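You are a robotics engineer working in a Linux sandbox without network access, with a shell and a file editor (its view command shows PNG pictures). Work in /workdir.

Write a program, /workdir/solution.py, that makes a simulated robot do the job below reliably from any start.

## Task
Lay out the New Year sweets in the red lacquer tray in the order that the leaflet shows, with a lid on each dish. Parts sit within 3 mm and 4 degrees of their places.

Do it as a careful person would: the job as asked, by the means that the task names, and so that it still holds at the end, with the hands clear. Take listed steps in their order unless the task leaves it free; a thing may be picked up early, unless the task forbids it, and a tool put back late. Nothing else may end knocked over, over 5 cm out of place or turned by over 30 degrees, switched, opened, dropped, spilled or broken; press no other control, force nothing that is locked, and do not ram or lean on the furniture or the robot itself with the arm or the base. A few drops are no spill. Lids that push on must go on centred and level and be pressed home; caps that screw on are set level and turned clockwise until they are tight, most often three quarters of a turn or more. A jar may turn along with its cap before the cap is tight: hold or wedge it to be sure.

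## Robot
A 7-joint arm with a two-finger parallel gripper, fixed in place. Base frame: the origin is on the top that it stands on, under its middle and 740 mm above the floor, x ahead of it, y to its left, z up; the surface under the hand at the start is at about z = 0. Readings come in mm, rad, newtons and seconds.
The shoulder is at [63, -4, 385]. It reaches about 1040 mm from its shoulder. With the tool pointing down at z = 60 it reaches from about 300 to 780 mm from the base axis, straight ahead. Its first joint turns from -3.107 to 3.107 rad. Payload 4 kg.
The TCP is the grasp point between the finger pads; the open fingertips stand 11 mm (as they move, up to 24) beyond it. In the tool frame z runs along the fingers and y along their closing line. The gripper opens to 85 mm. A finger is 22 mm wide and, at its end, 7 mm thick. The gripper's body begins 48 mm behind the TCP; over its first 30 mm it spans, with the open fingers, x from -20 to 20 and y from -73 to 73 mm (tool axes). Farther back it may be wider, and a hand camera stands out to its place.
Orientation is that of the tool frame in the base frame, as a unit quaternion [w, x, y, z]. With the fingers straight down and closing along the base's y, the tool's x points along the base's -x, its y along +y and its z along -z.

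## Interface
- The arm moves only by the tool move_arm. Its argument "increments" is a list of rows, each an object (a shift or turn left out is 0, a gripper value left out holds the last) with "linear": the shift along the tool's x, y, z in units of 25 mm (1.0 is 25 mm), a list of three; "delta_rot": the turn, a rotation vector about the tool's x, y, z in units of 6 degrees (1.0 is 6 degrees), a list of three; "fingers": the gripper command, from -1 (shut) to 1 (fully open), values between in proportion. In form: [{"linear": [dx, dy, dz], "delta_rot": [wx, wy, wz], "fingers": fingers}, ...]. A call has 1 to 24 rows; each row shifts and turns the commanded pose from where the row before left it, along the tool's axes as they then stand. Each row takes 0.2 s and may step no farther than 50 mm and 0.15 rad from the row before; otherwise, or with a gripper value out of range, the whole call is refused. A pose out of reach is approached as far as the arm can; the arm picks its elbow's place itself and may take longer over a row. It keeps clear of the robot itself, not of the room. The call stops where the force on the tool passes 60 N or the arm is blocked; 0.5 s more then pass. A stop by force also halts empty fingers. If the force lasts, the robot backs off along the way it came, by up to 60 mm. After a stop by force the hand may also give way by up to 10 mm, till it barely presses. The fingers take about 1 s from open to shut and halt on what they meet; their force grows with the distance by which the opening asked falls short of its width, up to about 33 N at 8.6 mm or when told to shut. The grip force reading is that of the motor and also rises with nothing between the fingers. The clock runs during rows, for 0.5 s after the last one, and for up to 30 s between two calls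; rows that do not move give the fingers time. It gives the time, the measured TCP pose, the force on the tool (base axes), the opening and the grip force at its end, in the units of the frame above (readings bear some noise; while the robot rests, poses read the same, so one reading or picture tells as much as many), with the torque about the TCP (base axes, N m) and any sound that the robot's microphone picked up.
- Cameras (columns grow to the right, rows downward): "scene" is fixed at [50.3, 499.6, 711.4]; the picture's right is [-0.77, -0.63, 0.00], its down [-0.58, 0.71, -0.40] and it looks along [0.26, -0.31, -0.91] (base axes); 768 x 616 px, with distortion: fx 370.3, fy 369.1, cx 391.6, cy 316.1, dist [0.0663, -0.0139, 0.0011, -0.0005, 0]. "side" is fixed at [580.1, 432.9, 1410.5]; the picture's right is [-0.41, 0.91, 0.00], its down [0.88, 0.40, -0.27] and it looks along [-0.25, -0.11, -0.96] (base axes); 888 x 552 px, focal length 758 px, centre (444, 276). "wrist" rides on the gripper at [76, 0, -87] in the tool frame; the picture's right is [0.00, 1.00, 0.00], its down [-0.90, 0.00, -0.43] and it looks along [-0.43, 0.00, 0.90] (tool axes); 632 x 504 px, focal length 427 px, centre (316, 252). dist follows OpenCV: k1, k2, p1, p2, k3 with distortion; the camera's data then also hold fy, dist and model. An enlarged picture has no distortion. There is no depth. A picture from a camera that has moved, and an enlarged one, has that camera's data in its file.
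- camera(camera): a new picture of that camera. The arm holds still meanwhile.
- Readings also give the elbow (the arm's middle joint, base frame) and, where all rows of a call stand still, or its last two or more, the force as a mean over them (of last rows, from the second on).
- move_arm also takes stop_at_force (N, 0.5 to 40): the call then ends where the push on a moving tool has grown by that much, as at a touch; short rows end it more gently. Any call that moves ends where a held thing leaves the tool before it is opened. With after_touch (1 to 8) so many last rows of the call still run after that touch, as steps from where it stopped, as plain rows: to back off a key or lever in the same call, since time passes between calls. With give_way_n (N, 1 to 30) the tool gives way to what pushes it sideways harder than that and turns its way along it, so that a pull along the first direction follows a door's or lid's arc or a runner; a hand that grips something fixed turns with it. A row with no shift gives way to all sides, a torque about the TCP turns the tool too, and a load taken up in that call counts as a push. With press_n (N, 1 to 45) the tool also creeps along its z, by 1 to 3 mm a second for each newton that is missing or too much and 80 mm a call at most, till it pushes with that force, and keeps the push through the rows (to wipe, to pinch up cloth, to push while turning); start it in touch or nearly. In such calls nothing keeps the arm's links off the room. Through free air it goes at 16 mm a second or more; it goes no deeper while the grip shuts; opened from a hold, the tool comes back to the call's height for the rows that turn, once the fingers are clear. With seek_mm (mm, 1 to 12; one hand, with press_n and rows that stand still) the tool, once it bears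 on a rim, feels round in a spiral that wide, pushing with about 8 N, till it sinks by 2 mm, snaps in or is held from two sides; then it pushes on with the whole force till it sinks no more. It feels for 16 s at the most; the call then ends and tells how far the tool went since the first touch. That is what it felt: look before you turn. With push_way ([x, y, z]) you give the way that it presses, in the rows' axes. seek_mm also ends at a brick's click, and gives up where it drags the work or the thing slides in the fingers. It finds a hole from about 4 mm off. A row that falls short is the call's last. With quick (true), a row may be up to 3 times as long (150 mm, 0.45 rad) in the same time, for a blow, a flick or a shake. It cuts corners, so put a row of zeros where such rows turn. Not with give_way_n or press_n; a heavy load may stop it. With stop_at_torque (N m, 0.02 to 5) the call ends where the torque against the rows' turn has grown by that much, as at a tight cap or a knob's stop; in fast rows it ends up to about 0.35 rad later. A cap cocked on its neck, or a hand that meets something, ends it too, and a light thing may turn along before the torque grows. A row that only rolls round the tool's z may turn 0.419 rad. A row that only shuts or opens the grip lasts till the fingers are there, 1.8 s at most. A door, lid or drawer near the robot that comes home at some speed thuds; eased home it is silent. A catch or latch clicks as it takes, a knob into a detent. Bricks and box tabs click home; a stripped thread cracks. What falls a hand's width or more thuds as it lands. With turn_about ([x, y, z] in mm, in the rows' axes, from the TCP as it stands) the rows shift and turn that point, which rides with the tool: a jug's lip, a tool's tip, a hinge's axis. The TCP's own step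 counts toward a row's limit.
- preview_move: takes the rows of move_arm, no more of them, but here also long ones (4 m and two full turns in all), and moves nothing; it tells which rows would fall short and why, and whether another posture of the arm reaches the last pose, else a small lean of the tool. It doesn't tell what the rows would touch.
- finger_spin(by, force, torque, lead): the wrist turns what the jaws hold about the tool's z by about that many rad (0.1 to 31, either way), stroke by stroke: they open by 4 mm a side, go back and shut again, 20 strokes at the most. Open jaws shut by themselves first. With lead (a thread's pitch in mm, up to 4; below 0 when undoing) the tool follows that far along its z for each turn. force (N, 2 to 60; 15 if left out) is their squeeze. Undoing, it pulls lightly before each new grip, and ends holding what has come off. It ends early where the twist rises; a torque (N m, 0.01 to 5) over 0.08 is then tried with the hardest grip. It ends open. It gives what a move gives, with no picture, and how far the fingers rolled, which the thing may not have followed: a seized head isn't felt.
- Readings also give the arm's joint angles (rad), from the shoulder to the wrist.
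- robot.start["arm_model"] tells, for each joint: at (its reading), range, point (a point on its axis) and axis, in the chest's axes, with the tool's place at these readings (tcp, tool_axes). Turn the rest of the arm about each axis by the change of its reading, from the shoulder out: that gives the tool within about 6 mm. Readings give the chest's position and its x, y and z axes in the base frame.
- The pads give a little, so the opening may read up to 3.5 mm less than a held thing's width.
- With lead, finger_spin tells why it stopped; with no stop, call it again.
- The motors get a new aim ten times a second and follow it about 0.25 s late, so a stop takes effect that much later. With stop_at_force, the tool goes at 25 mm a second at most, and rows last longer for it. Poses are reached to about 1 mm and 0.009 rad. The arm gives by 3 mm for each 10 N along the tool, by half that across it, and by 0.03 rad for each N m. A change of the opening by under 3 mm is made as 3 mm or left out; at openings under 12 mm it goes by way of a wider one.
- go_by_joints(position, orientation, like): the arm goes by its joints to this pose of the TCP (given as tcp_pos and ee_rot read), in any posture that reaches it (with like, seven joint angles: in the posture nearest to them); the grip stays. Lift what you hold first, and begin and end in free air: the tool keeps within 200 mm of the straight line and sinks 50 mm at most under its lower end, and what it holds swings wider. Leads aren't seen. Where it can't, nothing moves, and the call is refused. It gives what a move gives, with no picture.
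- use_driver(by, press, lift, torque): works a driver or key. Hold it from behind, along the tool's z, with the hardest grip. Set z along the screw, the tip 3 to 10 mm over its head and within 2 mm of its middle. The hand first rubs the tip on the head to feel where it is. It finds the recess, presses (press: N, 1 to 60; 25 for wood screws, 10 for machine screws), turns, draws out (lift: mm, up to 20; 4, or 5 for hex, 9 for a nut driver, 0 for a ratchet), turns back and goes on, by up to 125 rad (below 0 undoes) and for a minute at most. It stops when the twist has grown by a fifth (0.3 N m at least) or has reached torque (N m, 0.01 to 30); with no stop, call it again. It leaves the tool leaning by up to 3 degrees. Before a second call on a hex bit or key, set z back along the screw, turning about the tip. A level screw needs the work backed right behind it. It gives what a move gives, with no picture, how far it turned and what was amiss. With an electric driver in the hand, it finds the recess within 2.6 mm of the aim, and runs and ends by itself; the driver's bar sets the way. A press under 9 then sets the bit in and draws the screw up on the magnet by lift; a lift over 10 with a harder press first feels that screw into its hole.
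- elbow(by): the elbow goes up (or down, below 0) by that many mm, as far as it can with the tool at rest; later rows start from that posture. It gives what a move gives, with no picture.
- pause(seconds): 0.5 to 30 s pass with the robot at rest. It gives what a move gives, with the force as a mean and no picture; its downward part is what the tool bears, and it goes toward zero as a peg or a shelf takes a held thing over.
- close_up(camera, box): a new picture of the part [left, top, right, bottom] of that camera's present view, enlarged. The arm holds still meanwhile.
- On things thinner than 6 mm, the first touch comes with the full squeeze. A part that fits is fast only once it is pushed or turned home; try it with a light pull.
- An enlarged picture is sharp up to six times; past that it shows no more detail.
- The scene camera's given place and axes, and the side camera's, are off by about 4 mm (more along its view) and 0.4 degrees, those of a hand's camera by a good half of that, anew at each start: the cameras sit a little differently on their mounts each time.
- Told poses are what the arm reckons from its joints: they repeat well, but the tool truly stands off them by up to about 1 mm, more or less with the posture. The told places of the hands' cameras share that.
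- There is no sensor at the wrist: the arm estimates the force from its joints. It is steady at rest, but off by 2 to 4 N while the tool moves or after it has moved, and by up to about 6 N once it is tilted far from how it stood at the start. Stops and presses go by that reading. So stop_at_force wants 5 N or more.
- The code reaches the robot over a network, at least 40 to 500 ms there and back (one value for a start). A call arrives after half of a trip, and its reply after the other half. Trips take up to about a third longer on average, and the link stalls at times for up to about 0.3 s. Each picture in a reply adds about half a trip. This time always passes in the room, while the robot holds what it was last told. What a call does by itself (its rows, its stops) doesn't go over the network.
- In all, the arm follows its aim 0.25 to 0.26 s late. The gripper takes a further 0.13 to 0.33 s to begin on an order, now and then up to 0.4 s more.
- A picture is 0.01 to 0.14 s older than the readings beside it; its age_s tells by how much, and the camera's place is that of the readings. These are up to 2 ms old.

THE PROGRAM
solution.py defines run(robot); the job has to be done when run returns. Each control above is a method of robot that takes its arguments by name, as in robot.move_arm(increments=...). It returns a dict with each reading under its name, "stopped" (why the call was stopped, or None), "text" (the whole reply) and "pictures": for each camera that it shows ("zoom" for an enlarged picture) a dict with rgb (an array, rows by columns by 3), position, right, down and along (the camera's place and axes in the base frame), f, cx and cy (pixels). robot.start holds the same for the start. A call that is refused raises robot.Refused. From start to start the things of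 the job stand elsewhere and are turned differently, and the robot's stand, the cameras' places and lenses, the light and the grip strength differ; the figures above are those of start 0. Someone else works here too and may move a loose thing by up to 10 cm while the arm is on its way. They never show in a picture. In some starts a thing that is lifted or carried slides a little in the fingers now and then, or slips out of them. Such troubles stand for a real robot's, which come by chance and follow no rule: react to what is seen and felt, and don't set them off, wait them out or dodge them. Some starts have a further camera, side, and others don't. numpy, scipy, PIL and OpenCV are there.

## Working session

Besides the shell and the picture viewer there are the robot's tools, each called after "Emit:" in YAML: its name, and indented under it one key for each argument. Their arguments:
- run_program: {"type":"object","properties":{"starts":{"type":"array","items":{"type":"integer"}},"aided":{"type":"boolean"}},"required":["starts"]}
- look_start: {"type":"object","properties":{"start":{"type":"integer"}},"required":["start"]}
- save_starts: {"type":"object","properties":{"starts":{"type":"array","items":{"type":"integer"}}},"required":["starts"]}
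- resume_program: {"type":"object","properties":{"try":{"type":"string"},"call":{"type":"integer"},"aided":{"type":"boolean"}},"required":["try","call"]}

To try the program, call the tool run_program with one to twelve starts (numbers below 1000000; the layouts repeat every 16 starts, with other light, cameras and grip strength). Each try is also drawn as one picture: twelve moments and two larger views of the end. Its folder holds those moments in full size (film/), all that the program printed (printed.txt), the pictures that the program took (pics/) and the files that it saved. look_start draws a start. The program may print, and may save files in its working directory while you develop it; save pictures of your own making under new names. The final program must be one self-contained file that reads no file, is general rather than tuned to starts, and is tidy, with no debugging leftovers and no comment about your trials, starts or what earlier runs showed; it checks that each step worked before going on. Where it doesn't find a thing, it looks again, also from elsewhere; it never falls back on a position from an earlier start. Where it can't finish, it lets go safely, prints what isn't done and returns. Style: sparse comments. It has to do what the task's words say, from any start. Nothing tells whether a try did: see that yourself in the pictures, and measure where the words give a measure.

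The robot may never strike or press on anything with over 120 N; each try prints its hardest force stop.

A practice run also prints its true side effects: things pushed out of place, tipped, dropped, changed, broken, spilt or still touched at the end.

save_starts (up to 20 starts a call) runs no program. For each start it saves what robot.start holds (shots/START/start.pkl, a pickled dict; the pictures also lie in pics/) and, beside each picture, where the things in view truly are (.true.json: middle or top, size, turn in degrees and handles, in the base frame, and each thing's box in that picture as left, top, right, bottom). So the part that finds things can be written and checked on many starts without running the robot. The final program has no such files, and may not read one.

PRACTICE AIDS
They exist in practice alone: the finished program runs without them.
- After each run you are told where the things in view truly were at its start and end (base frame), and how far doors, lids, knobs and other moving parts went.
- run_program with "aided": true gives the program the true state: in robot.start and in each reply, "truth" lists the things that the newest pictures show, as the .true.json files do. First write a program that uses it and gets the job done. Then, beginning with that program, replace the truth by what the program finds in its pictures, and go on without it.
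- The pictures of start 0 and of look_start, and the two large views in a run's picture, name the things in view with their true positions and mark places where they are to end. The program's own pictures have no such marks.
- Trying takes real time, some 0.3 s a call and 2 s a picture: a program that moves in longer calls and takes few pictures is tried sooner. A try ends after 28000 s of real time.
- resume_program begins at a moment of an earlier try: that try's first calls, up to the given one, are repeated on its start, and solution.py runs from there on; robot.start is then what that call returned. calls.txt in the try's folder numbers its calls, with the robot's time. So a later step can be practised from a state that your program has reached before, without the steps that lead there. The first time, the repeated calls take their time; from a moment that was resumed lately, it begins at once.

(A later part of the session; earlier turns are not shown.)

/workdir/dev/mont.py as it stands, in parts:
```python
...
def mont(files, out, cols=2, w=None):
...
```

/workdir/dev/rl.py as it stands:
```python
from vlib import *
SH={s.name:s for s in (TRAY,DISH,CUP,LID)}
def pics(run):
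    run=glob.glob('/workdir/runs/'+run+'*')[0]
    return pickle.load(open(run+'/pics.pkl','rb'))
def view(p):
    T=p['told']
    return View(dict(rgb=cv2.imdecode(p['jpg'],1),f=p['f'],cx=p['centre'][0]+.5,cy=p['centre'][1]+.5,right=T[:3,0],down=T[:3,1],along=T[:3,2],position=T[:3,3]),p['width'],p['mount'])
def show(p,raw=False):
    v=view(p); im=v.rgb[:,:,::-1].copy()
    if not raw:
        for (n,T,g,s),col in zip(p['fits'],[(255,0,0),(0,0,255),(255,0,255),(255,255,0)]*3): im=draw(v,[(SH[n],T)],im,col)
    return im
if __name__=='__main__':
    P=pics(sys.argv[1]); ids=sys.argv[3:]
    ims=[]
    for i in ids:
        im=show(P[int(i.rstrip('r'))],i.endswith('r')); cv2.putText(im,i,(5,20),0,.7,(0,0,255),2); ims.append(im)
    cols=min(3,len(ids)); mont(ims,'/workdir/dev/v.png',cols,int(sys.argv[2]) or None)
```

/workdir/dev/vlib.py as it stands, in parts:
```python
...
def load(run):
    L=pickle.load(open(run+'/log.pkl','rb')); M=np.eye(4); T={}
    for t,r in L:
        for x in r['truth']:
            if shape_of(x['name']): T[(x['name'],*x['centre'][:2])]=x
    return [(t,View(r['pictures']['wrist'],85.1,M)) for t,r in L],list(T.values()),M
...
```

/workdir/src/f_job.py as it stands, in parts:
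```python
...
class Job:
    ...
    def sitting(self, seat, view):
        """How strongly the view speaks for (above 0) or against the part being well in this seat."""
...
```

Emit:
run_program:
  starts: [49,50,52,53]
  aided: true

```text
start 49: the program ran to its end; ended at 633 s after 334 calls; force stops 0; side effects: none; picture: runs/015_start49/film.png
truly, at the start (base frame, mm): red lacquer tray middle [345.0, -116.0, 10.0], turned -38.0 degrees; white sweet dish middle [534.0, 255.0, 25.0], turned -136.0 degrees; clear petal lid middle [258.0, -293.0, 19.0], turned -10.0 degrees; orange sweet dish middle [640.0, 122.0, 25.0], turned -141.0 degrees; clear petal lid middle [151.0, -376.0, 20.0], turned -138.0 degrees; green sweet dish middle [487.0, 170.0, 25.0], turned -141.0 degrees; clear petal lid middle [86.0, -435.0, 20.0], turned -138.0 degrees; yellow sweet dish middle [498.0, -7.0, 25.0], turned -6.0 degrees; clear petal lid middle [126.0, -218.0, 20.0], turned -138.0 degrees; blue sweet dish middle [572.0, 66.0, 25.0], turned -141.0 degrees; clear petal lid middle [25.0, -292.0, 20.0], turned 35.0 degrees; gold lotus seed cup middle [397.0, 93.0, 39.0], turned -27.0 degrees; sweet tray leaflet middle [614.0, -181.0, 133.0], turned -133.0 degrees
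truly, at the end (base frame, mm): red lacquer tray middle [345.0, -116.0, 10.0], turned -38.0 degrees; white sweet dish middle [286.0, -95.0, 27.0], turned 160.0 degrees; clear petal lid middle [347.0, -54.0, 50.0], turned 88.0 degrees; orange sweet dish middle [306.0, -166.0, 27.0], turned -129.0 degrees; clear petal lid middle [405.0, -101.0, 50.0], turned 15.0 degrees; green sweet dish middle [380.0, -169.0, 27.0], turned -56.0 degrees; clear petal lid middle [286.0, -95.0, 50.0], turned 160.0 degrees; yellow sweet dish middle [405.0, -100.0, 27.0], turned 16.0 degrees; clear petal lid middle [380.0, -169.0, 50.0], turned -56.0 degrees; blue sweet dish middle [348.0, -54.0, 27.0], turned 88.0 degrees; clear petal lid middle [307.0, -167.0, 50.0], turned -129.0 degrees; gold lotus seed cup middle [346.0, -117.0, 41.0], turned -63.0 degrees; sweet tray leaflet middle [614.0, -181.0, 133.0], turned -133.0 degrees; sweet dish board middle [530.0, 118.0, 4.0], turned -141.0 degrees; dish lid board middle [106.0, -327.0, 4.0], turned -138.0 degrees
All is in place.

start 50: the program ran to its end; ended at 803 s after 419 calls; force stops 0; side effects: none; picture: runs/015_start50/film.png
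truly, at the start (base frame, mm): red lacquer tray middle [331.0, 265.0, 10.0], turned -85.0 degrees; white sweet dish middle [239.0, 658.0, 25.0], turned 125.0 degrees; clear petal lid middle [386.0, 79.0, 17.0], turned 118.0 degrees; orange sweet dish middle [397.0, 693.0, 23.0], turned -66.0 degrees; clear petal lid middle [389.0, -62.0, 20.0], turned -90.0 degrees; green sweet dish middle [255.0, 550.0, 25.0], turned -90.0 degrees; clear petal lid middle [389.0, -150.0, 20.0], turned -90.0 degrees; yellow sweet dish middle [363.0, 466.0, 25.0], turned 91.0 degrees; clear petal lid middle [231.0, 61.0, 20.0], turned -107.0 degrees; blue sweet dish middle [389.0, 550.0, 25.0], turned -90.0 degrees; clear petal lid middle [269.0, -116.0, 20.0], turned -94.0 degrees; gold lotus seed cup middle [185.0, 435.0, 37.0], turned 49.0 degrees; sweet tray leaflet middle [570.0, 401.0, 133.0], turned -90.0 degrees
truly, at the end (base frame, mm): red lacquer tray middle [331.0, 266.0, 10.0], turned -85.0 degrees; white sweet dish middle [269.0, 261.0, 27.0], turned -175.0 degrees; clear petal lid middle [269.0, 261.0, 50.0], turned -175.0 degrees; orange sweet dish middle [318.0, 204.0, 27.0], turned -103.0 degrees; clear petal lid middle [379.0, 307.0, 50.0], turned 41.0 degrees; green sweet dish middle [386.0, 233.0, 27.0], turned -31.0 degrees; clear petal lid middle [318.0, 204.0, 50.0], turned -103.0 degrees; yellow sweet dish middle [378.0, 307.0, 27.0], turned 41.0 degrees; clear petal lid middle [386.0, 234.0, 50.0], turned -31.0 degrees; blue sweet dish middle [308.0, 323.0, 27.0], turned 113.0 degrees; clear petal lid middle [308.0, 324.0, 50.0], turned 113.0 degrees; gold lotus seed cup middle [331.0, 266.0, 41.0], turned 4.0 degrees; sweet tray leaflet middle [570.0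, 401.0, 133.0], turned -90.0 degrees; dish lid board middle [322.0, -62.0, 4.0], turned -90.0 degrees; sweet dish board middle [322.0, 550.0, 4.0], turned -90.0 degrees
Trying again: the blue dish is not where it was
Trying again: the lid slipped out of the fingers
Trying again: the lid slipped out of the fingers
All is in place.

start 52: the program ran to its end; ended at 3173 s after 1606 calls; force stops 0; side effects: none; picture: runs/015_start52/film.png
truly, at the start (base frame, mm): red lacquer tray middle [279.0, 191.0, 10.0], turned 74.0 degrees; white sweet dish middle [136.0, 577.0, 24.0], turned -176.0 degrees; clear petal lid middle [401.0, 1.0, 19.0], turned -104.0 degrees; orange sweet dish middle [359.0, 616.0, 24.0], turned -88.0 degrees; clear petal lid middle [344.0, -122.0, 20.0], turned -91.0 degrees; green sweet dish middle [134.0, 462.0, 24.0], turned -71.0 degrees; clear petal lid middle [336.0, -194.0, 20.0], turned -91.0 degrees; yellow sweet dish middle [300.0, 390.0, 25.0], turned -67.0 degrees; clear petal lid middle [210.0, -1.0, 20.0], turned 100.0 degrees; blue sweet dish middle [335.0, 480.0, 25.0], turned -90.0 degrees; clear petal lid middle [176.0, -123.0, 20.0], turned -59.0 degrees; gold lotus seed cup middle [244.0, 580.0, 39.0], turned 125.0 degrees; sweet tray leaflet middle [525.0, 370.0, 133.0], turned -90.0 degrees; dish lid board middle [270.0, -105.0, 4.0], turned -91.0 degrees
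truly, at the end (base frame, mm): red lacquer tray middle [279.0, 191.0, 10.0], turned 74.0 degrees; white sweet dish middle [219.0, 169.0, 27.0], turned -160.0 degrees; clear petal lid middle [219.0, 170.0, 50.0], turned -160.0 degrees; orange sweet dish middle [359.0, 616.0, 24.0], turned -88.0 degrees; clear petal lid middle [240.0, 243.0, 50.0], turned 128.0 degrees; green sweet dish middle [340.0, 174.0, 27.0], turned -16.0 degrees; clear petal lid middle [340.0, 174.0, 50.0], turned -16.0 degrees; yellow sweet dish middle [313.0, 241.0, 27.0], turned 56.0 degrees; clear petal lid middle [207.0, 9.0, 20.0], turned 103.0 degrees; blue sweet dish middle [240.0, 241.0, 27.0], turned 129.0 degrees; clear petal lid middle [312.0, 241.0, 50.0], turned 56.0 degrees; gold lotus seed cup middle [280.0, 191.0, 41.0], turned 130.0 degrees; sweet tray leaflet middle [525.0, 370.0, 133.0], turned -90.0 degrees; dish lid board middle [270.0, -105.0, 4.0], turned -91.0 degrees; sweet dish board middle [268.0, 479.0, 4.0], turned -90.0 degrees
ool got
Trying again: stopped in row 3: the force on the tool changed by as much as was asked; the commanded pose now lies on the row's line, as far along as the tool got
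Trying again: stopped in row 3: the force on the tool changed by as much as was asked; the commanded pose now lies on the row's line, as far along as the tool got
Trying again: stopped in row 3: the force on the tool changed by as much as was asked; the commanded pose now lies on the row's line, as far along as the tool got
Trying again: stopped in row 3: the force on the tool changed by as much as was asked; the commanded pose now lies on the row's line, as far along as the tool got
Trying again: the tray is not where it was
Trying again: stopped in row 3: the force on the tool changed by as much as was asked; the commanded pose now lies on the row's line, as far along as the tool got
Trying again: stopped in row 4: the force on the tool changed by as much as was asked; the commanded pose now lies on the row's line, as far along as the tool got
Trying again: stopped in row 4: the force on the tool changed by as much as was asked; the commanded pose now lies on the row's line, as far along as the tool got
Trying again: stopped in row 4: the force on the tool changed by as much as was asked; the commanded pose now lies on the row's line, as far along as the tool got
Trying again: stopped in row 3: the force on the tool changed by as much as was asked; the commanded pose now lies on the row's line, as far along as the tool got
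Trying again: stopped in row 4: the force on the tool changed by as much as was asked; the commanded pose now lies on the row's line, as far along as the tool got
Trying again: stopped in row 3: the force on the tool changed by as much as was asked; the commanded pose now lies on the row's line, as far along as the tool got
Trying again: stopped in row 4: the force on the tool changed by as much as was asked; the commanded pose now lies on the row's line, as far along as the tool got
Trying again: the tray is not where it was
Trying again: stopped in row 4: the force on the tool changed by as much as was asked; the commanded pose now lies on the row's line, as far along as the tool got
Trying again: the yellow dish does not sit right
Trying again: the fingers did not get down round the yellow dish
Trying again: the yellow dish is not to be found
Trying again: the yellow dish is not to be found
Not done: orange dish, yellow dish, lid on orange dish, lid on yellow dish

start 53: the program ran to its end; ended at 660 s after 373 calls; force stops 0; side effects: none; picture: runs/015_start53/film.png
truly, at the start (base frame, mm): red lacquer tray middle [300.0, 276.0, 10.0], turned -96.0 degrees; white sweet dish middle [204.0, 653.0, 25.0], turned 64.0 degrees; clear petal lid middle [382.0, 69.0, 20.0], turned 151.0 degrees; orange sweet dish middle [367.0, 654.0, 25.0], turned -96.0 degrees; clear petal lid middle [389.0, -62.0, 20.0], turned -90.0 degrees; green sweet dish middle [231.0, 557.0, 25.0], turned -97.0 degrees; clear petal lid middle [389.0, -150.0, 20.0], turned -90.0 degrees; yellow sweet dish middle [354.0, 454.0, 25.0], turned -97.0 degrees; clear petal lid middle [262.0, 49.0, 20.0], turned 145.0 degrees; blue sweet dish middle [353.0, 543.0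, 25.0], turned 98.0 degrees; clear petal lid middle [254.0, -82.0, 20.0], turned -172.0 degrees; gold lotus seed cup middle [187.0, 458.0, 39.0], turned -143.0 degrees; sweet dish board middle [298.0, 549.0, 4.0], turned -97.0 degrees
truly, at the end (base frame, mm): red lacquer tray middle [300.0, 275.0, 10.0], turned -96.0 degrees; white sweet dish middle [237.0, 282.0, 27.0], turned 174.0 degrees; clear petal lid middle [353.0, 305.0, 50.0], turned 30.0 degrees; orange sweet dish middle [274.0, 217.0, 27.0], turned -113.0 degrees; clear petal lid middle [274.0, 217.0, 50.0], turned -114.0 degrees; green sweet dish middle [347.0, 233.0, 27.0], turned -42.0 degrees; clear petal lid middle [288.0, 336.0, 50.0], turned 103.0 degrees; yellow sweet dish middle [354.0, 306.0, 27.0], turned 30.0 degrees; clear petal lid middle [347.0, 232.0, 50.0], turned -42.0 degrees; blue sweet dish middle [287.0, 336.0, 27.0], turned 103.0 degrees; clear petal lid middle [236.0, 281.0, 50.0], turned 174.0 degrees; gold lotus seed cup middle [300.0, 274.0, 41.0], turned -164.0 degrees; sweet tray leaflet middle [560.0, 363.0, 133.0], turned -93.0 degrees; sweet dish board middle [298.0, 549.0, 4.0], turned -97.0 degrees; dish lid board middle [322.0, -62.0, 4.0], turned -90.0 degrees
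Trying again: the blue dish is not where it was
Trying again: the lid slipped out of the fingers
All is in place.
```

```bash
cd /workdir; f=runs/015_start52/log.txt; n=$(grep -n TROUBLE $f | head -1 | cut -d: -f1); sed -n "1,14p" $f | cut -c1-200; echo ...; sed -n "$((n-10)),$((n+25))p" $f | cut -c1-220
```

```text
leaflet (array([424.23, 358.97,   0.  ,  -0.05,   0.  ]), 215, np.float64(1.708059396879918))
SURVEY tray [ 279.4   191.36    0.05 -159.85    0.  ] mount [ 0.57 -3.57  3.49  0.14  0.04  0.01] pics 16 cpu 180
    yellow [298.93 390.45   8.86 -66.68   0.5 ]
    green [136.   461.66   6.67 -70.27   8.19]
    white [ 140.21  576.54    8.48 -175.89   15.76]
    blue [333.42 479.12   7.68 -89.4    1.12]
    orange [357.57 611.83   6.74 -87.37  15.44]
    lid [210.11  -0.59  10.29  99.96   0.24]
    lid [ 397.56    1.82    9.47 -103.84   11.26]
    lid [ 175.5  -123.21   10.16  -59.2     0.14]
    lid [ 335.24 -193.31   10.14  -90.73    2.07]
    lid [ 342.9  -121.52   10.83  -91.44    0.34]
    cup [244.23 581.83   2.3   -0.08   2.57]
PLAN white [ 140.21  576.54    8.48 -175.89   15.76] -> white (0, 0, 21) lean -0.2 margins 83 20 roll 0.0 0.9 crowd [0.] [2.6]
...
    mv n5 t127 [218.5 173.5  82.2] miss [0.7 0.4 0.2] [0. 0. 0.] F [-1.  0. -1.] w 67.3 q [0.1 0.8 0.1] 
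    mv n3 t128 [220.9 162.3 151.7] miss [-0.4 -0.6  0.5] [0.2 0.  0. ] F [ 0.  1. -0.] w 67.3 q [-0.2  0.7  0.3] 
  fit pic21 tray [ 279.34  190.99   -0.01 -159.92    0.  ] score 0.88 share 0.65 d [-0.3 -0.1 -0.1] [ 0.  0. -0.] err [ 0.34 -0.01 -0.01  0.08  0.  ]
  fit pic21 dish [ 219.72  169.31   10.06 -159.65    0.  ] score 0.89 share 1.00 d [-0.4 -0.1  0.1] [ 0.  -0.   0.3] err [0.72 0.31 0.06 0.35 0.  ]
SET white [ 0.44 -0.1   0.    0.27  0.  ] t 127.9 cpu 246
PLAN orange [357.57 611.83   6.74 -87.37  15.44] -> orange (26.8, 0, 26.5) lean 0.0 margins -17 -6 roll -1.1 -0.4 crowd [0.] [0.8]
    mv n15 t134 [321.  595.7 153.2] miss [ 2.2  0.7 -1.6] [-0.4  0.1 -0.1] F [ 3. -0.  0.] w 16.6 q [ 0.1 -0.  -1.1] 
  fit pic22 dish [359.   612.49   7.65 -88.03  14.64] score 1.00 share 1.00 d [1.4 0.7 0.9] [ 0.8 -0.7 -0.6] err [-0.06  0.79  0.1  -0.03 -0.36]
    mv n7 t138 [353.8 589.5  82.8] miss [ 0.7 -0.3 -1.4] [ 0.   0.1 -0. ] F [-0.  1.  0.] w 16.3 q [ 0.1 -0.  -1.1] 
  fit pic23 dish [359.23 612.54   8.14 -88.03  14.62] score 1.00 share 1.00 d [0.2 0.  0.5] [ 0.  -0.6  0.1] err [-0.    0.82  0.59 -0.03 -0.38]
TROUBLE the orange dish is out of reach with this hold
    mv n1 t139 [353.7 589.7  83.2] miss [0.  0.1 0.1] [ 0.  0. -0.] F [-0.  1.  0.] w 16.6 q [ 0.1 -0.  -1.1] 
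    mv n1 t140 [353.7 589.8  83.2] miss [0.  0.1 0. ] [ 0.  0. -0.] F [-0.  1.  0.] w 26.6 q [ 0.1 -0.  -1.1] 
    mv n8 t143 [351.9 587.6 143.8] miss [-0.8  0.1  0.6] [ 0.  0. -0.] F [0. 0. 1.] w 26.6 q [ 0.1 -0.  -1.1] 
ROUND orange [359.23 612.54   8.14 -88.03  14.62] lost False pics 27 cpu 282
    orange [359.31 612.4    7.75 -87.76  15.05] err [0.31 0.81 0.17 0.24 0.05]
    blue [335.41 479.85   8.55 -89.37   0.61] err [ 0.23 -0.13  0.55  0.63  0.61]
    cup [244.68 580.84   8.39  -0.03   0.22] err [0.76 0.76 0.39 0.   0.22]
    true [('orange', [359.0, 616.0, 24.0], -88.0, 15), ('gold', [244.0, 580.0, 39.0], 125.0, 0)]
PLAN orange [359.31 612.4    7.75 -87.76  15.05] -> orange (26.8, 0, 26.5) lean 0.0 margins -15 -6 roll 2.0 2.8 crowd [0.] [0.8]
    mv n4 t165 [367.9 576.8 155.1] miss [ 0.3 -0.1  0. ] [ 0.1  0.1 -0.3] F [-0.  0. -1.] w 15.9 q [-0.3  0.4  2. ] 
  fit pic27 dish [359.15 612.46   7.12 -87.84  15.16] score 1.00 share 1.00 d [-0.2  0.1 -0.6] [-0.1  0.4 -0.1] err [ 0.28  0.9  -0.47  0.16  0.16]
    mv n6 t170 [352.2 585.2  83.8] miss [ 0.1 -0.8  0. ] [-0.  -0.  -0.1] F [1. 0. 1.] w 15.9 q [-0.3  0.4  2. ] 
  fit pic28 dish [359.   612.61   7.31 -87.92  15.07] score 1.00 share 1.00 d [-0.2  0.1  0.2] [ 0.1  0.3 -0.1] err [ 0.23  1.02 -0.27  0.08  0.07]
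TROUBLE the orange dish is out of reach with this hold
    mv n1 t172 [352.4 585.2  84. ] miss [ 0.2 -0.2  0.2] [-0.   0.1 -0.1] F [1. 0. 1.] w 15.9 q [-0.3  0.4  2. ] 
    mv n1 t173 [352.4 585.2  84. ] miss [ 0. -0.  0.] [-0.   0.1 -0. ] F [1. 0. 1.] w 25.9 q [-0.3  0.4  2. ] 
    mv n8 t176 [351.2 584.1 143.7] miss [-0.4  0.6 -0.3] [-0.  0. -0.] F [ 2. -0. -2.] w 25.9 q [-0.3  0.4  2. ] 
ROUND orange [359.   612.61   7.31 -87.92  15.07] lost False pics 32 cpu 322
    orange [359.4  612.58   8.   -87.66  15.2 ] err [0.39 1.04 0.41 0.34 0.2 ]
    blue [335.8  480.04   8.92 -89.66   1.12] err [0.5  0.17 0.91 0.34 1.12]
    cup [244.79 580.89   9.29  -0.05   0.31] err [0.8  0.72 1.29 0.   0.31]
    true [('orange', [359.0, 616.0, 24.0], -88.0, 15), ('gold', [244.0, 580.0, 39.0], 125.0, 0)]
PLAN orange [359.4  612.58   8.   -87.66  15.2 ] -> orange (26.8, 0, 26.5) lean 0.0 margins -16 -6 roll -1.1 -0.4 crowd [0.] [0.8]
    mv n8 t200 [319.9 596.1 156.4] miss [-0.1 -0.3  0.5] [-0.1  0.1  0.5] F [-0. -2.  0.] w 16.6 q [ 0.1 -0.  -1.1] 
  fit pic32 dish [359.08 612.5    7.79 -88.07  14.66] score 1.00 share 1.00 d [-0.3 -0.1 -0.2] [ 0.5 -0.4 -0.3] err [-0.02  0.8   0.23 -0.07 -0.34]
```

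```bash
cd /workdir; f=runs/015_start52/log.txt; grep -E "TROUBLE|PLAN|SET|SURVEY|ROUND" $f | cut -c1-170 | head -90
```

```text
SURVEY tray [ 279.4   191.36    0.05 -159.85    0.  ] mount [ 0.57 -3.57  3.49  0.14  0.04  0.01] pics 16 cpu 180
PLAN white [ 140.21  576.54    8.48 -175.89   15.76] -> white (0, 0, 21) lean -0.2 margins 83 20 roll 0.0 0.9 crowd [0.] [2.6]
SET white [ 0.44 -0.1   0.    0.27  0.  ] t 127.9 cpu 246
PLAN orange [357.57 611.83   6.74 -87.37  15.44] -> orange (26.8, 0, 26.5) lean 0.0 margins -17 -6 roll -1.1 -0.4 crowd [0.] [0.8]
TROUBLE the orange dish is out of reach with this hold
ROUND orange [359.23 612.54   8.14 -88.03  14.62] lost False pics 27 cpu 282
PLAN orange [359.31 612.4    7.75 -87.76  15.05] -> orange (26.8, 0, 26.5) lean 0.0 margins -15 -6 roll 2.0 2.8 crowd [0.] [0.8]
TROUBLE the orange dish is out of reach with this hold
ROUND orange [359.   612.61   7.31 -87.92  15.07] lost False pics 32 cpu 322
PLAN orange [359.4  612.58   8.   -87.66  15.2 ] -> orange (26.8, 0, 26.5) lean 0.0 margins -16 -6 roll -1.1 -0.4 crowd [0.] [0.8]
TROUBLE the orange dish is out of reach with this hold
ROUND orange [359.19 612.49   7.91 -88.07  14.69] lost False pics 37 cpu 359
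PLAN orange [359.43 612.55   8.06 -87.68  15.11] -> orange (26.8, 0, 26.5) lean 0.0 margins -15 -6 roll 2.0 2.8 crowd [0.] [0.8]
TROUBLE the orange dish is out of reach with this hold
ROUND orange [358.99 612.76   7.07 -88.11  14.9 ] lost False pics 42 cpu 400
PLAN orange [359.09 612.4    7.56 -87.73  15.08] -> orange (26.8, 0, 26.5) lean 0.0 margins -15 -6 roll -1.1 -0.4 crowd [0.] [0.8]
TROUBLE the orange dish is out of reach with this hold
ROUND orange [359.71 612.9    7.94 -88.54  14.42] lost False pics 47 cpu 438
PLAN orange [359.25 612.55   7.49 -87.74  15.1 ] -> orange (26.8, 0, 26.5) lean 0.0 margins -15 -6 roll 2.0 2.8 crowd [0.] [0.8]
TROUBLE the orange dish is out of reach with this hold
ROUND orange [359.35 612.58   7.42 -87.91  15.31] lost False pics 52 cpu 476
PLAN orange [359.38 612.25   7.49 -87.72  15.1 ] -> orange (26.8, 0, 26.5) lean 0.0 margins -15 -6 roll -1.1 -0.4 crowd [0.] [0.8]
TROUBLE the orange dish is out of reach with this hold
ROUND orange [359.07 612.61   7.2  -88.5   14.77] lost False pics 57 cpu 512
PLAN orange [359.42 612.53   7.62 -87.74  15.14] -> orange (26.8, 0, 26.5) lean 0.0 margins -15 -6 roll 2.0 2.8 crowd [0.] [0.8]
TROUBLE the orange dish is out of reach with this hold
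ROUND orange [359.05 612.62   7.34 -87.93  15.05] lost False pics 62 cpu 547
PLAN green [136.43 462.18   6.9  -70.93   9.2 ] -> green (0, 0, 21) lean 0.0 margins 214 80 roll -1.2 0.7 crowd [0.] [1.2]
SET green [-0.18  0.41  0.   -0.23  0.  ] t 427.4 cpu 594
PLAN yellow [300.12 392.4    8.59 -67.48   1.48] -> yellow (0, 0, 21) lean 0.0 margins 206 102 roll -0.6 1.8 crowd [0.] [1.3]
SET yellow [ 0.43 -0.22  0.   -0.25  0.  ] t 462.3 cpu 632
PLAN blue [335.59 480.19   8.63 -89.37   0.88] -> blue (0, 0, 21) lean 0.0 margins 176 51 roll 2.1 -0.3 crowd [0.] [1.4]
SET blue [ 0.76 -0.06  0.    0.24  0.  ] t 497.6 cpu 672
PLAN cup [244.61 581.25   8.35  -0.07   0.5 ] -> cup (0, 0, 42.0) lean -0.05 margins 127 55 roll 1.9 -0.3 crowd [0.] [2.9]
SET cup [-0.92  0.1   0.   -0.    0.  ] t 534.5 cpu 711
PLAN lid [ 335.24 -193.31   10.14  -90.73    2.07] -> lid on green (0, 0, 10.7) lean 0.0 margins 76 79 roll 2.2 2.3 crowd [0.] [0.7]
SET lid on green [-0.22  0.08  0.   -0.12  0.  ] t 570.5 cpu 753
PLAN lid [ 342.9  -121.52   10.83  -91.44    0.34] -> lid on blue (0, 0, 10.7) lean 0.0 margins 57 50 roll 1.9 -1.8 crowd [0.] [0.8]
SET lid on blue [ 0.57 -0.96  0.   -0.17  0.  ] t 610.9 cpu 803
PLAN lid [ 397.56    1.82    9.47 -103.84   11.26] -> lid on white (0, 0, 10.7) lean -0.15 margins 159 31 roll 1.5 -0.2 crowd [0.] [0.8]
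PLAN lid [ 398.33    1.09    7.63 -104.21   11.84] -> lid on white (0, 0, 10.7) lean -0.15 margins 151 32 roll 1.7 0.1 crowd [0.] [1.]
PLAN lid [ 463.93   -0.96   -0.58 -104.76    0.  ] -> lid on white (0, 0, 10.7) lean -0.15 margins 159 31 roll 1.5 -0.2 crowd [0.] [0.8]
SET lid on white [ 0.26 -1.1   0.   -0.28  0.  ] t 664.9 cpu 864
PLAN lid [ 175.5  -123.21   10.16  -59.2     0.14] -> lid on yellow (0, 0, 10.7) lean -0.35 margins 36 207 roll 0.0 0.4 crowd [0.3] [0.8]
SET lid on yellow [ 0.9   1.04  0.   -0.07  0.  ] t 707.2 cpu 921
TROUBLE the lid on yellow dish does not sit right
ROUND lid [314.85 244.77  39.29  55.58   0.  ] lost True pics 119 cpu 971
SURVEY tray [ 278.59  190.68    0.03 -160.21    0.  ] mount [ 0.57 -3.57  3.49  0.14  0.04  0.01] pics 154 cpu 1307
PLAN lid [210.23  -0.56  10.1  100.07   0.61] -> lid on yellow (0, 0, 10.7) lean -0.5 margins 31 234 roll 0.5 -0.4 crowd [0.] [2.1]
TROUBLE stopped in row 4: the force on the tool changed by as much as was asked; the commanded pose now lies on the row's line, as far along as the tool got
ROUND lid [209.56  -0.91   9.01  99.62   0.24] lost False pics 162 cpu 1403
PLAN lid [210.17   0.21   8.59  99.96   0.05] -> lid on yellow (0, 0, 10.7) lean -0.45 margins 35 211 roll 0.4 -0.6 crowd [0.] [2.4]
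TROUBLE stopped in row 3: the force on the tool changed by as much as was asked; the commanded pose now lies on the row's line, as far along as the tool got
ROUND lid [209.73  -0.48   8.68  99.34   0.32] lost False pics 170 cpu 1476
PLAN lid [209.61   0.86   8.7   99.39   0.06] -> lid on yellow (0, 0, 10.7) lean 0.5 margins 35 236 roll -2.7 2.7 crowd [0.] [2.]
TROUBLE stopped in row 3: the force on the tool changed by as much as was asked; the commanded pose now lies on the row's line, as far along as the tool got
ROUND lid [209.68   1.31   7.94  99.28   0.17] lost False pics 178 cpu 1573
PLAN lid [209.72   1.45   8.68  99.5    0.62] -> lid on yellow (0, 0, 10.7) lean 0.45 margins 31 211 roll -2.8 2.5 crowd [0.] [2.5]
TROUBLE stopped in row 3: the force on the tool changed by as much as was asked; the commanded pose now lies on the row's line, as far along as the tool got
ROUND lid [209.93   1.8    7.9   99.44   0.25] lost False pics 186 cpu 1663
PLAN lid [209.52   1.92   8.53  99.66   0.63] -> lid on yellow (0, 0, 10.7) lean -0.5 margins 10 224 roll 0.6 -0.2 crowd [0.3] [1.5]
TROUBLE stopped in row 3: the force on the tool changed by as much as was asked; the commanded pose now lies on the row's line, as far along as the tool got
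ROUND lid [209.22   0.71   8.48  99.54   0.15] lost False pics 194 cpu 1750
PLAN lid [209.97   2.53   8.45  99.7    0.17] -> lid on yellow (0, 0, 10.7) lean 0.5 margins 15 224 roll -2.6 2.9 crowd [0.] [1.4]
TROUBLE the tray is not where it was
SURVEY tray [ 278.85  190.73    0.03 -159.87    0.  ] mount [ 0.57 -3.57  3.49  0.14  0.04  0.01] pics 234 cpu 2150
PLAN lid [210.04   1.97   9.63  99.85   0.28] -> lid on yellow (0, 0, 10.7) lean -0.45 margins 22 14 roll -0.4 -2.0 crowd [0.] [3.5]
TROUBLE stopped in row 3: the force on the tool changed by as much as was asked; the commanded pose now lies on the row's line, as far along as the tool got
ROUND lid [209.67   3.92   8.06  99.66   0.2 ] lost False pics 242 cpu 2263
PLAN lid [211.07   3.49   8.32  99.74   0.6 ] -> lid on yellow (0, 0, 10.7) lean -0.4 margins 27 181 roll 0.2 -0.8 crowd [0.] [5.2]
TROUBLE stopped in row 4: the force on the tool changed by as much as was asked; the commanded pose now lies on the row's line, as far along as the tool got
ROUND lid [210.14   3.14   8.2   99.41   0.2 ] lost False pics 250 cpu 2337
PLAN lid [209.94   4.4    8.6  101.94   0.71] -> lid on yellow (0, 0, 10.7) lean 0.45 margins 24 43 roll 2.7 1.3 crowd [0.] [3.5]
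TROUBLE stopped in row 4: the force on the tool changed by as much as was asked; the commanded pose now lies on the row's line, as far along as the tool got
ROUND lid [210.09   4.48   7.84 101.91   0.12] lost False pics 258 cpu 2408
PLAN lid [209.72   4.85   9.22 103.3    0.52] -> lid on yellow (0, 0, 10.7) lean 0.45 margins 43 188 roll -2.9 2.3 crowd [0.] [3.2]
TROUBLE stopped in row 4: the force on the tool changed by as much as was asked; the commanded pose now lies on the row's line, as far along as the tool got
ROUND lid [209.21   4.58   7.7  102.79   0.2 ] lost False pics 266 cpu 2499
PLAN lid [209.14   4.76   8.36 103.23   0.39] -> lid on yellow (0, 0, 10.7) lean -0.5 margins 29 238 roll 0.5 -0.4 crowd [0.2] [1.7]
TROUBLE stopped in row 3: the force on the tool changed by as much as was asked; the commanded pose now lies on the row's line, as far along as the tool got
ROUND lid [208.03   4.41   8.92 103.13   0.2 ] lost False pics 274 cpu 2579
PLAN lid [208.15   5.38   8.6  103.32   0.58] -> lid on yellow (0, 0, 10.7) lean -0.45 margins 28 208 roll 0.4 -0.6 crowd [0.] [2.6]
TROUBLE stopped in row 4: the force on the tool changed by as much as was asked; the commanded pose now lies on the row's line, as far along as the tool got
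ROUND lid [208.14   5.06   9.09 103.64   0.11] lost False pics 282 cpu 2652
PLAN lid [208.02   6.09   8.97 103.37   0.49] -> lid on yellow (0, 0, 10.7) lean -0.45 margins 38 47 roll -0.3 -1.7 crowd [0.] [6.8]
TROUBLE stopped in row 3: the force on the tool changed by as much as was asked; the commanded pose now lies on the row's line, as far along as the tool got
ROUND lid [206.23   7.39   7.95 103.31   0.12] lost False pics 290 cpu 2727
PLAN lid [207.49   8.58   8.43 103.18   1.37] -> lid on yellow (0, 0, 10.7) lean -0.5 margins 63 166 roll 0.1 -1.0 crowd [0.] [5.9]
TROUBLE stopped in row 4: the force on the tool changed by as much as was asked; the commanded pose now lies on the row's line, as far along as the tool got
ROUND lid [207.15   7.37   8.26 102.62   0.21] lost False pics 298 cpu 2796
```

```bash
cd /workdir; f=runs/015_start52/log.txt; n=$(grep -n "does not sit right" $f | head -1 | cut -d: -f1); sed -n "$((n-42)),$((n))p" $f | grep -v "^    mv" | cut -c1-220; echo; n=$(grep -n "PLAN lid \[ 397.56" $f | head -1 | cut -d: -f1); sed -n "$((n)),$((n+16))p" $f | grep -v "^    mv"| cut -c1-200; python - <<'EOF'
import json,glob
for s in (4,):
    f=sorted(glob.glob(f'/workdir/shots/{s}/**/*.true.json',recursive=True))
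    for g in f[:3]:
        d=json.load(open(g)); d=d if isinstance(d,list) else d.get('things',d)
        print(g,[(x['name'][:6],x.get('centre'),x.get('yaw'),x.get('tilt')) for x in d if 'dish' in x['name'] or 'lid' in x['name'] or 'cup' in x['name']])
        break
EOF
```

```text
  fit pic110 lid [308.75 226.89  98.15  56.1    0.14] score 0.82 share 0.73 d [-0. -0. -0.] [-0. -0. -0.] err [ 0.78 -0.13 -0.35  0.1   0.14]
  fit pic110 dish [314.95 243.58  10.51  55.96   0.  ] score 0.86 share 1.00 d [ 0.7 -0.3  0. ] [-0.   0.  -0.1] err [-0.05  0.58  0.51 -0.04  0.  ]
  fit pic111 lid [315.31 243.99  64.94  55.97   0.13] score 0.82 share 0.73 d [-0. -0.  0.] [ 0.  0. -0.] err [ 0.35 -0.02  0.44 -0.03  0.13]
  fit pic111 dish [314.87 243.45  10.58  55.96   0.  ] score 0.77 share 0.85 d [-0.1 -0.1  0.1] [ 0. -0. -0.] err [-0.13  0.45  0.58 -0.04  0.  ]
  fit pic112 lid [314.51 244.78  38.31  55.89   0.2 ] score 0.75 share 1.00 d [-0.4  1.3 -1.3] [-0.2 -0.1 -0.1] err [ 0.5  -0.18 -0.19 -0.11  0.2 ]
SET lid on yellow [ 0.9   1.04  0.   -0.07  0.  ] t 707.2 cpu 921
  fit pic113 tray [ 279.26  190.97    0.5  -159.94    0.  ] score 0.90 share 0.30 d [-0.2  0.1 -0.1] [ 0.   0.  -0.2] err [ 0.26 -0.03  0.5   0.06  0.  ]
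  fit pic113 tray [ 279.25  190.96    0.44 -159.99    0.  ] score 0.90 share 0.34 d [-0.  -0.  -0.1] [ 0.  0. -0.] err [ 0.25 -0.04  0.44  0.01  0.  ]
  fit pic113 cup [ 279.94  191.29   10.5  -159.99    0.01] score 0.59 share 0.90 d [0.7 0.3 0.1] [-0.  0.  0.] err [-0.06  0.29  0.5   0.    0.01]
  fit pic113 lid [338.99 174.85  39.22 -15.95   0.  ] score 0.87 share 0.81 d [-0.8  0.8 -0.2] [-0.   0.   0.3] err [-1.    0.85  0.72  0.05  0.  ]
  fit pic113 lid [240.01 242.72  39.41 128.34   0.  ] score 0.79 share 1.00 d [-0.   1.5 -0. ] [-0.   0.   0.1] err [ 0.01 -0.28  0.91  0.34  0.  ]
  fit pic113 lid [ 219.49  170.35   39.31 -159.63    0.  ] score 0.84 share 1.00 d [-0.1  1.  -0.1] [0.  0.  0.1] err [0.49 0.35 0.81 0.37 0.  ]
  fit pic113 lid [314.78 245.11  37.51  56.11   0.9 ] score 0.71 share 1.00 d [-0.1  1.7 -1.9] [0.6 0.7 0.3] err [ 0.92 -0.01 -0.99  0.11  0.9 ]
  fit pic114 tray [ 279.31  191.23    0.25 -159.85    0.  ] score 0.90 share 0.31 d [ 0.1  0.3 -0.2] [ 0.  -0.   0.1] err [0.31 0.23 0.25 0.15 0.  ]
  fit pic114 tray [ 279.3   191.25    0.13 -159.78    0.  ] score 0.90 share 0.31 d [-0.   0.  -0.1] [ 0.  -0.   0.1] err [0.3  0.25 0.13 0.22 0.  ]
  fit pic114 cup [ 279.8   190.8    10.14 -159.78    0.01] score 0.73 share 0.90 d [ 0.5 -0.4  0. ] [ 0.  0. -0.] err [-0.2  -0.21  0.14  0.    0.01]
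  fit pic114 lid [339.71 174.86  39.06 -15.95   0.  ] score 0.90 share 1.00 d [-0.2  0.3 -0.1] [ 0.  -0.   0.1] err [-0.29  0.86  0.56  0.05  0.  ]
  fit pic114 lid [240.16 242.72  39.06 128.68   0.  ] score 0.94 share 1.00 d [ 0.3  1.3 -0.1] [ 0.  -0.   0.2] err [ 0.16 -0.28  0.56  0.68  0.  ]
  fit pic114 lid [ 219.83  170.57   38.99 -159.52    0.  ] score 0.85 share 0.83 d [ 0.1  1.2 -0.1] [ 0. -0. -0.] err [0.83 0.57 0.49 0.48 0.  ]
  fit pic114 lid [314.66 244.73  39.14  55.74   0.  ] score 0.71 share 1.00 d [-0.1  0.9  0. ] [ 0.  -0.  -0.2] err [ 0.66 -0.27  0.64 -0.26  0.  ]
  fit pic115 tray [ 279.32  191.38    0.22 -159.91    0.  ] score 0.83 share 0.40 d [0.  0.1 0.1] [-0.   0.  -0.1] err [0.32 0.38 0.22 0.09 0.  ]
  fit pic115 tray [ 279.35  191.39    0.29 -159.94    0.  ] score 0.83 share 0.39 d [0.  0.  0.1] [-0.  0. -0.] err [0.35 0.39 0.29 0.06 0.  ]
  fit pic115 cup [ 279.89  191.58   10.31 -159.94    0.01] score 0.68 share 1.00 d [0.5 0.2 0. ] [-0.  0.  0.] err [-0.1   0.58  0.31  0.    0.01]
  fit pic115 lid [339.62 174.65  39.28 -16.11   0.  ] score 0.72 share 1.00 d [-0.2  0.1 -0. ] [-0.  -0.   0.1] err [-0.38  0.65  0.78 -0.11  0.  ]
  fit pic115 lid [240.1  243.85  37.72 128.42   1.02] score 0.92 share 0.84 d [ 0.   2.2 -1.6] [-0.8 -0.6  0.1] err [-0.02  1.01 -0.78  0.42  1.02]
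  fit pic115 lid [ 219.61  170.6    38.73 -159.43    1.43] score 0.93 share 1.00 d [-0.1  0.9 -0.6] [-0.7 -1.3  0.2] err [0.36 0.73 0.23 0.57 1.43]
  fit pic115 lid [314.29 246.28  37.28  54.95   1.69] score 0.90 share 0.88 d [-0.7  2.4 -2. ] [-1.7  0.1 -0.9] err [ 0.31  1.62 -1.23 -1.05  1.69]
TROUBLE the lid on yellow dish does not sit right

PLAN lid [ 397.56    1.82    9.47 -103.84   11.26] -> lid on white (0, 0, 10.7) lean -0.15 margins 159 31 roll 1.5 -0.2 crowd [0.] [0.8]
  fit pic98 lid [ 398.33    1.09    7.63 -104.21   11.84] score 0.94 share 1.00 d [ 0.8 -0.7 -1.8] [ 0.1  0.6 -0.4] err [-0.31  0.13 -0.11 -0.21  0.84]
  fit pic99 lid [ 398.36    0.95    7.41 -104.12   11.41] score 0.61 share 1.00 d [ 0.  -0.1 -0.2] [-0.4 -0.4  0.1] err [-63.37   2.08   6.68   0.88  11.41]
PLAN lid [ 398.33    1.09    7.63 -104.21   11.84] -> lid on white (0, 0, 10.7) lean -0.15 margins 151 32 roll 1.7 0.1 crowd [0.] [1.]
  fit pic100 lid [ 463.93   -0.96   -0.58 -104.76    0.  ] score 0.95 share 1.00 d [65.6 -2.1 -8.2] [  0.2 -11.8  -0.6] err [-0.07  0.04 -1.08  0.24  0.  ]
PLAN lid [ 463.93   -0.96   -0.58 -104.76    0.  ] -> lid on white (0, 0, 10.7) lean -0.15 margins 159 31 roll 1.5 -0.2 crowd [0.] [0.8]
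  fit pic101 lid [ 463.94   -1.2    -0.   -104.74    0.  ] score 0.97 share 1.00 d [ 0.  -0.2  0.6] [-0. -0.  0.] err [-0.06 -0.2  -0.5   0.26  0.  ]
  fit pic102 lid [ 464.06   -1.12    0.02 -104.7     0.  ] score 0.96 share 1.00 d [0.1 0.1 0. ] [-0.  0.  0.] err [ 0.06 -0.12 -0.48  0.3   0.  ]
/workdir/shots/4/pics/000_scene.true.json [('white ', [136.0, 577.0, 24.0], -176.0, 16), ('clear ', [401.0, 1.0, 19.0], -104.0, 11), ('orange', [359.0, 616.0, 24.0], -88.0, 15), ('clear ', [344.0, -122.0, 20.0], -91.0, 0), ('green ', [134.0, 462.0, 24.0], -71.0, 9), ('clear ', [336.0, -194.0, 20.0], -91.0, 0), ('yellow', [300.0, 390.0, 25.0], -67.0, 0), ('clear ', [210.0, -1.0, 20.0], 100.0, 0), ('blue s', [335.0, 480.0, 25.0], -90.0, 0), ('clear ', [176.0, -123.0, 20.0], -59.0, 0), ('gold l', [244.0, 580.0, 39.0], 125.0, 0), ('sweet ', [268.0, 479.0, 4.0], -90.0, 0)]
```

```bash
cd /workdir; for s in 50 53; do f=runs/015_start$s/log.txt; echo == $s; grep -n -B3 -A9 TROUBLE $f | grep -v "^[0-9]*-    mv n1 " | cut -c1-210; done
```

```text
== 50
135-PLAN blue [389.61 550.56   8.78 -90.16   0.  ] -> blue (0, 0, 21) lean 0.0 margins 87 158 roll -1.0 2.6 crowd [0.] [1.3]
136-    mv n24 t308 [359.9 550.6 144.9] miss [ 0.3 -0.   0.3] [ 0.1 -0.  -0.1] F [ 1.  0. -1.] w 67.3 q [ 0.5 -0.5 -0.8] 
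137-  fit pic42 dish [ 396.85  505.88    8.   -133.02    0.  ] score 0.57 share 1.00 d [  7.2 -44.7  -0.8] [ -0.   -0.  -42.9] err [ 22.85  23.88  -0.   -40.02   0.  ]
138:TROUBLE the blue dish is not where it was
141-    mv n8 t318 [359.5 550.4 205.6] miss [0.3 0.5 1.2] [ 0.1 -0.  -0. ] F [ 0.  0. -1.] w 77.1 q [ 0.1 -0.1 -1. ] 
142-ROUND blue [389.61 550.56   8.78 -90.16   0.  ] lost False pics 46 cpu 498
143-    blue [374.11 482.67   8.67 -92.85   0.42] err [-0.01  0.64  0.67  0.15  0.42]
144-    true [('blue', [374.0, 482.0, 25.0], -93.0, 0)]
145-PLAN blue [374.11 482.67   8.67 -92.85   0.42] -> blue (0, 0, 21) lean 0.0 margins 155 158 roll 2.1 -0.5 crowd [0.] [1.3]
146-    mv n5 t340 [402.7 480.6 143.9] miss [-0.4 -0.3 -0.8] [0.  0.3 0.2] F [-1.  0.  0.] w 68.4 q [-0.3  0.3  1.9] 
147-  fit pic46 dish [374.   482.98   8.43 -93.09   0.  ] score 1.00 share 1.00 d [-0.1  0.3 -0.2] [-0.1  0.4 -0.2] err [ 0.    0.98  0.43 -0.09  0.  ]
--
266-  fit pic72 lid [ 389.19 -149.99   38.37  -89.8     0.44] score 0.87 share 0.69 d [ 0.2  0.1 -0.8] [0.  0.1 0.6] err [0.1  0.01 0.87 0.2  0.44]
267-    mv n2 t531 [ 388.9 -150.5   93.4] miss [ 0.1 -0.1 -0.2] [-0.1 -0.2 -0.1] F [ 0. -1. -2.] w 13.6 q [-0.1  0.1  1.6] 
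268-    mv n16 t534 [441.2  95.6 116.9] miss [  29.8 -109.1   -9.5] [ -0.3   0.  -17.3] F [-0.  1. -1.] w 1.2 q [-0.2  0.2  1.6] stopped in row 11: the held thing left the tool; the commanded pose is now the me
269:TROUBLE the lid slipped out of the fingers
271:TROUBLE the lid slipped out of the fingers
273-    mv n8 t540 [440.7  95.8 177.9] miss [-0.5  0.2  1. ] [ 0.1 -0.1 -0. ] F [ 1.  1. -1.] w 11.3 q [-0.2  0.2  1.6] 
274-ROUND lid [441.29  95.72  81.52 -48.6    0.19] lost False pics 76 cpu 745
275-    lid [445.8   52.31   8.29 -65.52   0.1 ] err [-0.2   0.29 -0.21  0.48  0.1 ]
276-    true [('clear', [446.0, 52.0, 20.0], -66.0, 0)]
277-PLAN lid [445.8   52.31   8.29 -65.52   0.1 ] -> lid on orange (0, 0, 10.7) lean 0.0 margins 140 78 roll 2.1 0.9 crowd [0.] [1.]
278-    mv n30 t569 [464.5  29.1 138.3] miss [-0.4  0.2  0.1] [ 0.1 -0.2 -0. ] F [-1.  1. -0.] w 30.4 q [-0.7  0.7  1.5] 
279-  fit pic76 lid [446.17  52.03   7.94 -65.63   0.  ] score 0.96 share 1.00 d [ 0.4 -0.3 -0.3] [-0.1  0.  -0.1] err [ 0.17  0.03 -0.56  0.37  0.  ]
280-    mv n7 t576 [445.6  52.3  69.5] miss [-0.6  0.3  0.3] [ 0.1 -0.   0.1] F [0. 1. 1.] w 30.4 q [-0.1  0.3  1.8] 
--
313-  fit pic84 lid [ 269.75 -116.57   37.69  -93.83    0.07] score 0.94 share 0.68 d [ 0.2 -0.6 -0.5] [-0.  -0.  -0.2] err [ 0.79 -0.58  0.19  0.17  0.07]
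314-    mv n3 t623 [ 268.5 -122.1   95.6] miss [-0.6  0.1  0.1] [0.  0.1 0. ] F [ 1.  0. -1.] w 13.6 q [-0.3  0.   2.2] 
315-    mv n17 t626 [415.3  45.3 116.6] miss [ -17.4 -158.9  -11.7] [ -0.3  -0.  -22.8] F [ 2. -0. -1.] w 2.9 q [-0.4  0.1  2.1] stopped in row 10: the held thing left the tool; the commanded pose is now the me
316:TROUBLE the lid slipped out of the fingers
318:TROUBLE the lid slipped out of the fingers
320-    mv n8 t631 [415.6  45.4 176.6] miss [0.4 0.3 0.1] [-0.   0.  -0.1] F [ 2. -0. -1.] w 12.8 q [-0.4  0.   2.1] 
321-ROUND lid [412.28  49.49  79.3  -54.21   0.08] lost False pics 88 cpu 839
322-    lid [401.     1.01   8.34 -49.59   0.93] err [-0.13  0.15 -0.16 -0.59  0.93]
323-    true [('clear', [401.0, 1.0, 20.0], -49.0, 0)]
324-PLAN lid [401.     1.01   8.34 -49.59   0.93] -> lid on blue (0, 0, 10.7) lean 0.0 margins 88 155 roll 2.3 -2.1 crowd [0.] [2.2]
325-    mv n31 t660 [418.3 -20.6 139. ] miss [-0.7 -0.3  0.2] [0.1 0.2 0. ] F [ 0.  1. -0.] w 30.4 q [-0.5  0.7  1.7] 
326-  fit pic88 lid [401.13   1.12   8.08 -49.59   0.  ] score 0.99 share 1.00 d [ 0.1  0.1 -0.3] [ 0.7  0.6 -0. ] err [ 0.13  0.12 -0.42 -0.59  0.  ]
327-    mv n6 t666 [401.6   1.5  69.3] miss [ 0.5  0.4 -0.1] [-0.3 -0.   0.1] F [ 1.  0. -1.] w 30.4 q [-0.2  0.6  1.7] 
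== 53
135-PLAN blue [352.47 542.48   8.24  98.63   0.  ] -> blue (0, 0, 21) lean 0.0 margins 112 155 roll -0.9 -0.8 crowd [0.] [1.4]
136-    mv n24 t266 [323.  538.9 142.7] miss [ 0.2  0.9 -1.3] [ 0.2  0.  -0.1] F [ 1. -2.  1.] w 67.2 q [ 0.6 -0.6 -0.6] 
137-  fit pic42 dish [293.93 577.11   8.56 101.46   2.49] score 0.61 share 0.94 d [-58.5  34.6   0.3] [1.2 2.2 2.8] err [ 10.58 -10.25   0.54  -0.54   2.49]
138:TROUBLE the blue dish is not where it was
141-    mv n8 t274 [322.5 538.7 204. ] miss [-0.3 -0.   0.3] [0. 0. 0.] F [-1. -1. -0.] w 77.2 q [ 0.3 -0.3 -0.8] 
142-ROUND blue [352.47 542.48   8.24  98.63   0.  ] lost False pics 46 cpu 454
143-    blue [283.35 586.19   8.1  101.87   0.25] err [-0.68 -0.74  0.1  -0.13  0.25]
144-    true [('blue', [284.0, 587.0, 25.0], 102.0, 0)]
145-PLAN blue [283.35 586.19   8.1  101.87   0.25] -> blue (0, 0, 21) lean 0.0 margins 100 155 roll 2.1 2.4 crowd [0.] [1.4]
146-    mv n3 t303 [311.9 592.8 241. ] miss [-0.6 -0.1 -0.7] [-0.2 -0.1  0.1] F [-0. -3. -0.] w 68.0 q [-0.2  0.2  2.1] 
147-    mv n10 t307 [312.2 593.1 143.7] miss [-0.3  0.2 -0.2] [-0.2 -0.1 -0. ] F [ 0. -1. -0.] w 68.0 q [-0.2  0.2  2. ] 
--
211-    mv n5 t395 [381.4  72.7  72.5] miss [-0.  -0.3 -0.1] [-0.  -0.1 -0. ] F [ 0. -1. -0.] w 14.0 q [ 0.3 -0.1 -0.7] 
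212-  fit pic60 lid [381.28  65.44  37.76 151.55  10.15] score 0.89 share 0.71 d [-0.4 -0.1  0.4] [0.3 0.1 0.4] err [-0.82 -0.53  0.08  0.55  1.15]
213-    mv n3 t397 [381.7  72.9 101.1] miss [0.3 0.1 0.1] [-0.  -0.1 -0. ] F [ 0. -2.  0.] w 1.6 q [ 0.3 -0.1 -0.7] stopped in row 3: the held thing left the tool; the commanded pose is now the measured one
214:TROUBLE the lid slipped out of the fingers
216:TROUBLE the lid slipped out of the fingers
218-    mv n8 t402 [381.8  72.6 160.9] miss [ 0.1 -0.3 -0.1] [ 0. -0.  0.] F [-0. -1. -0.] w 11.6 q [ 0.4 -0.1 -0.8] 
219-ROUND lid [381.95  66.21  66.55 151.45  10.13] lost False pics 64 cpu 599
220-    lid [261.91  48.25   7.51 144.44   0.76] err [-0.12 -0.9  -0.99 -0.56  0.76]
221-    lid [389.44 -62.87   7.31 -89.95   0.72] err [ 0.3  -0.9  -1.2   0.05  0.72]
222-    lid [383.03  71.03   7.05 156.69  10.66] err [-0.03 -0.85 -0.65 -0.31  1.66]
223-    true [('clear', [383.0, 74.0, 19.0], 157.0, 9)]
224-PLAN lid [389.44 -62.87   7.31 -89.95   0.72] -> lid on orange (0, 0, 10.7) lean 0.0 margins 83 54 roll 1.8 0.4 crowd [0.] [0.9]
225-    mv n7 t430 [386.6 -94.1 137.2] miss [-1.3 -0.8 -0. ] [ 0.4 -0.2 -0.4] F [-0. -2.  1.] w 30.0 q [-0.2  0.3  1.6] 
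```

```bash
cd /workdir/dev
python - <<'EOF'
from rl import *
A=pics('011_start47'); B=pics('011_start48')
ims=[show(B[44],1),show(A[69],1),show(A[196],1),show(B[225],1),show(B[272],1),show(pics('015_start52')[115],1)]
mont(ims,'/workdir/dev/v.png',3,None)
EOF
```

```text
(no output)
```

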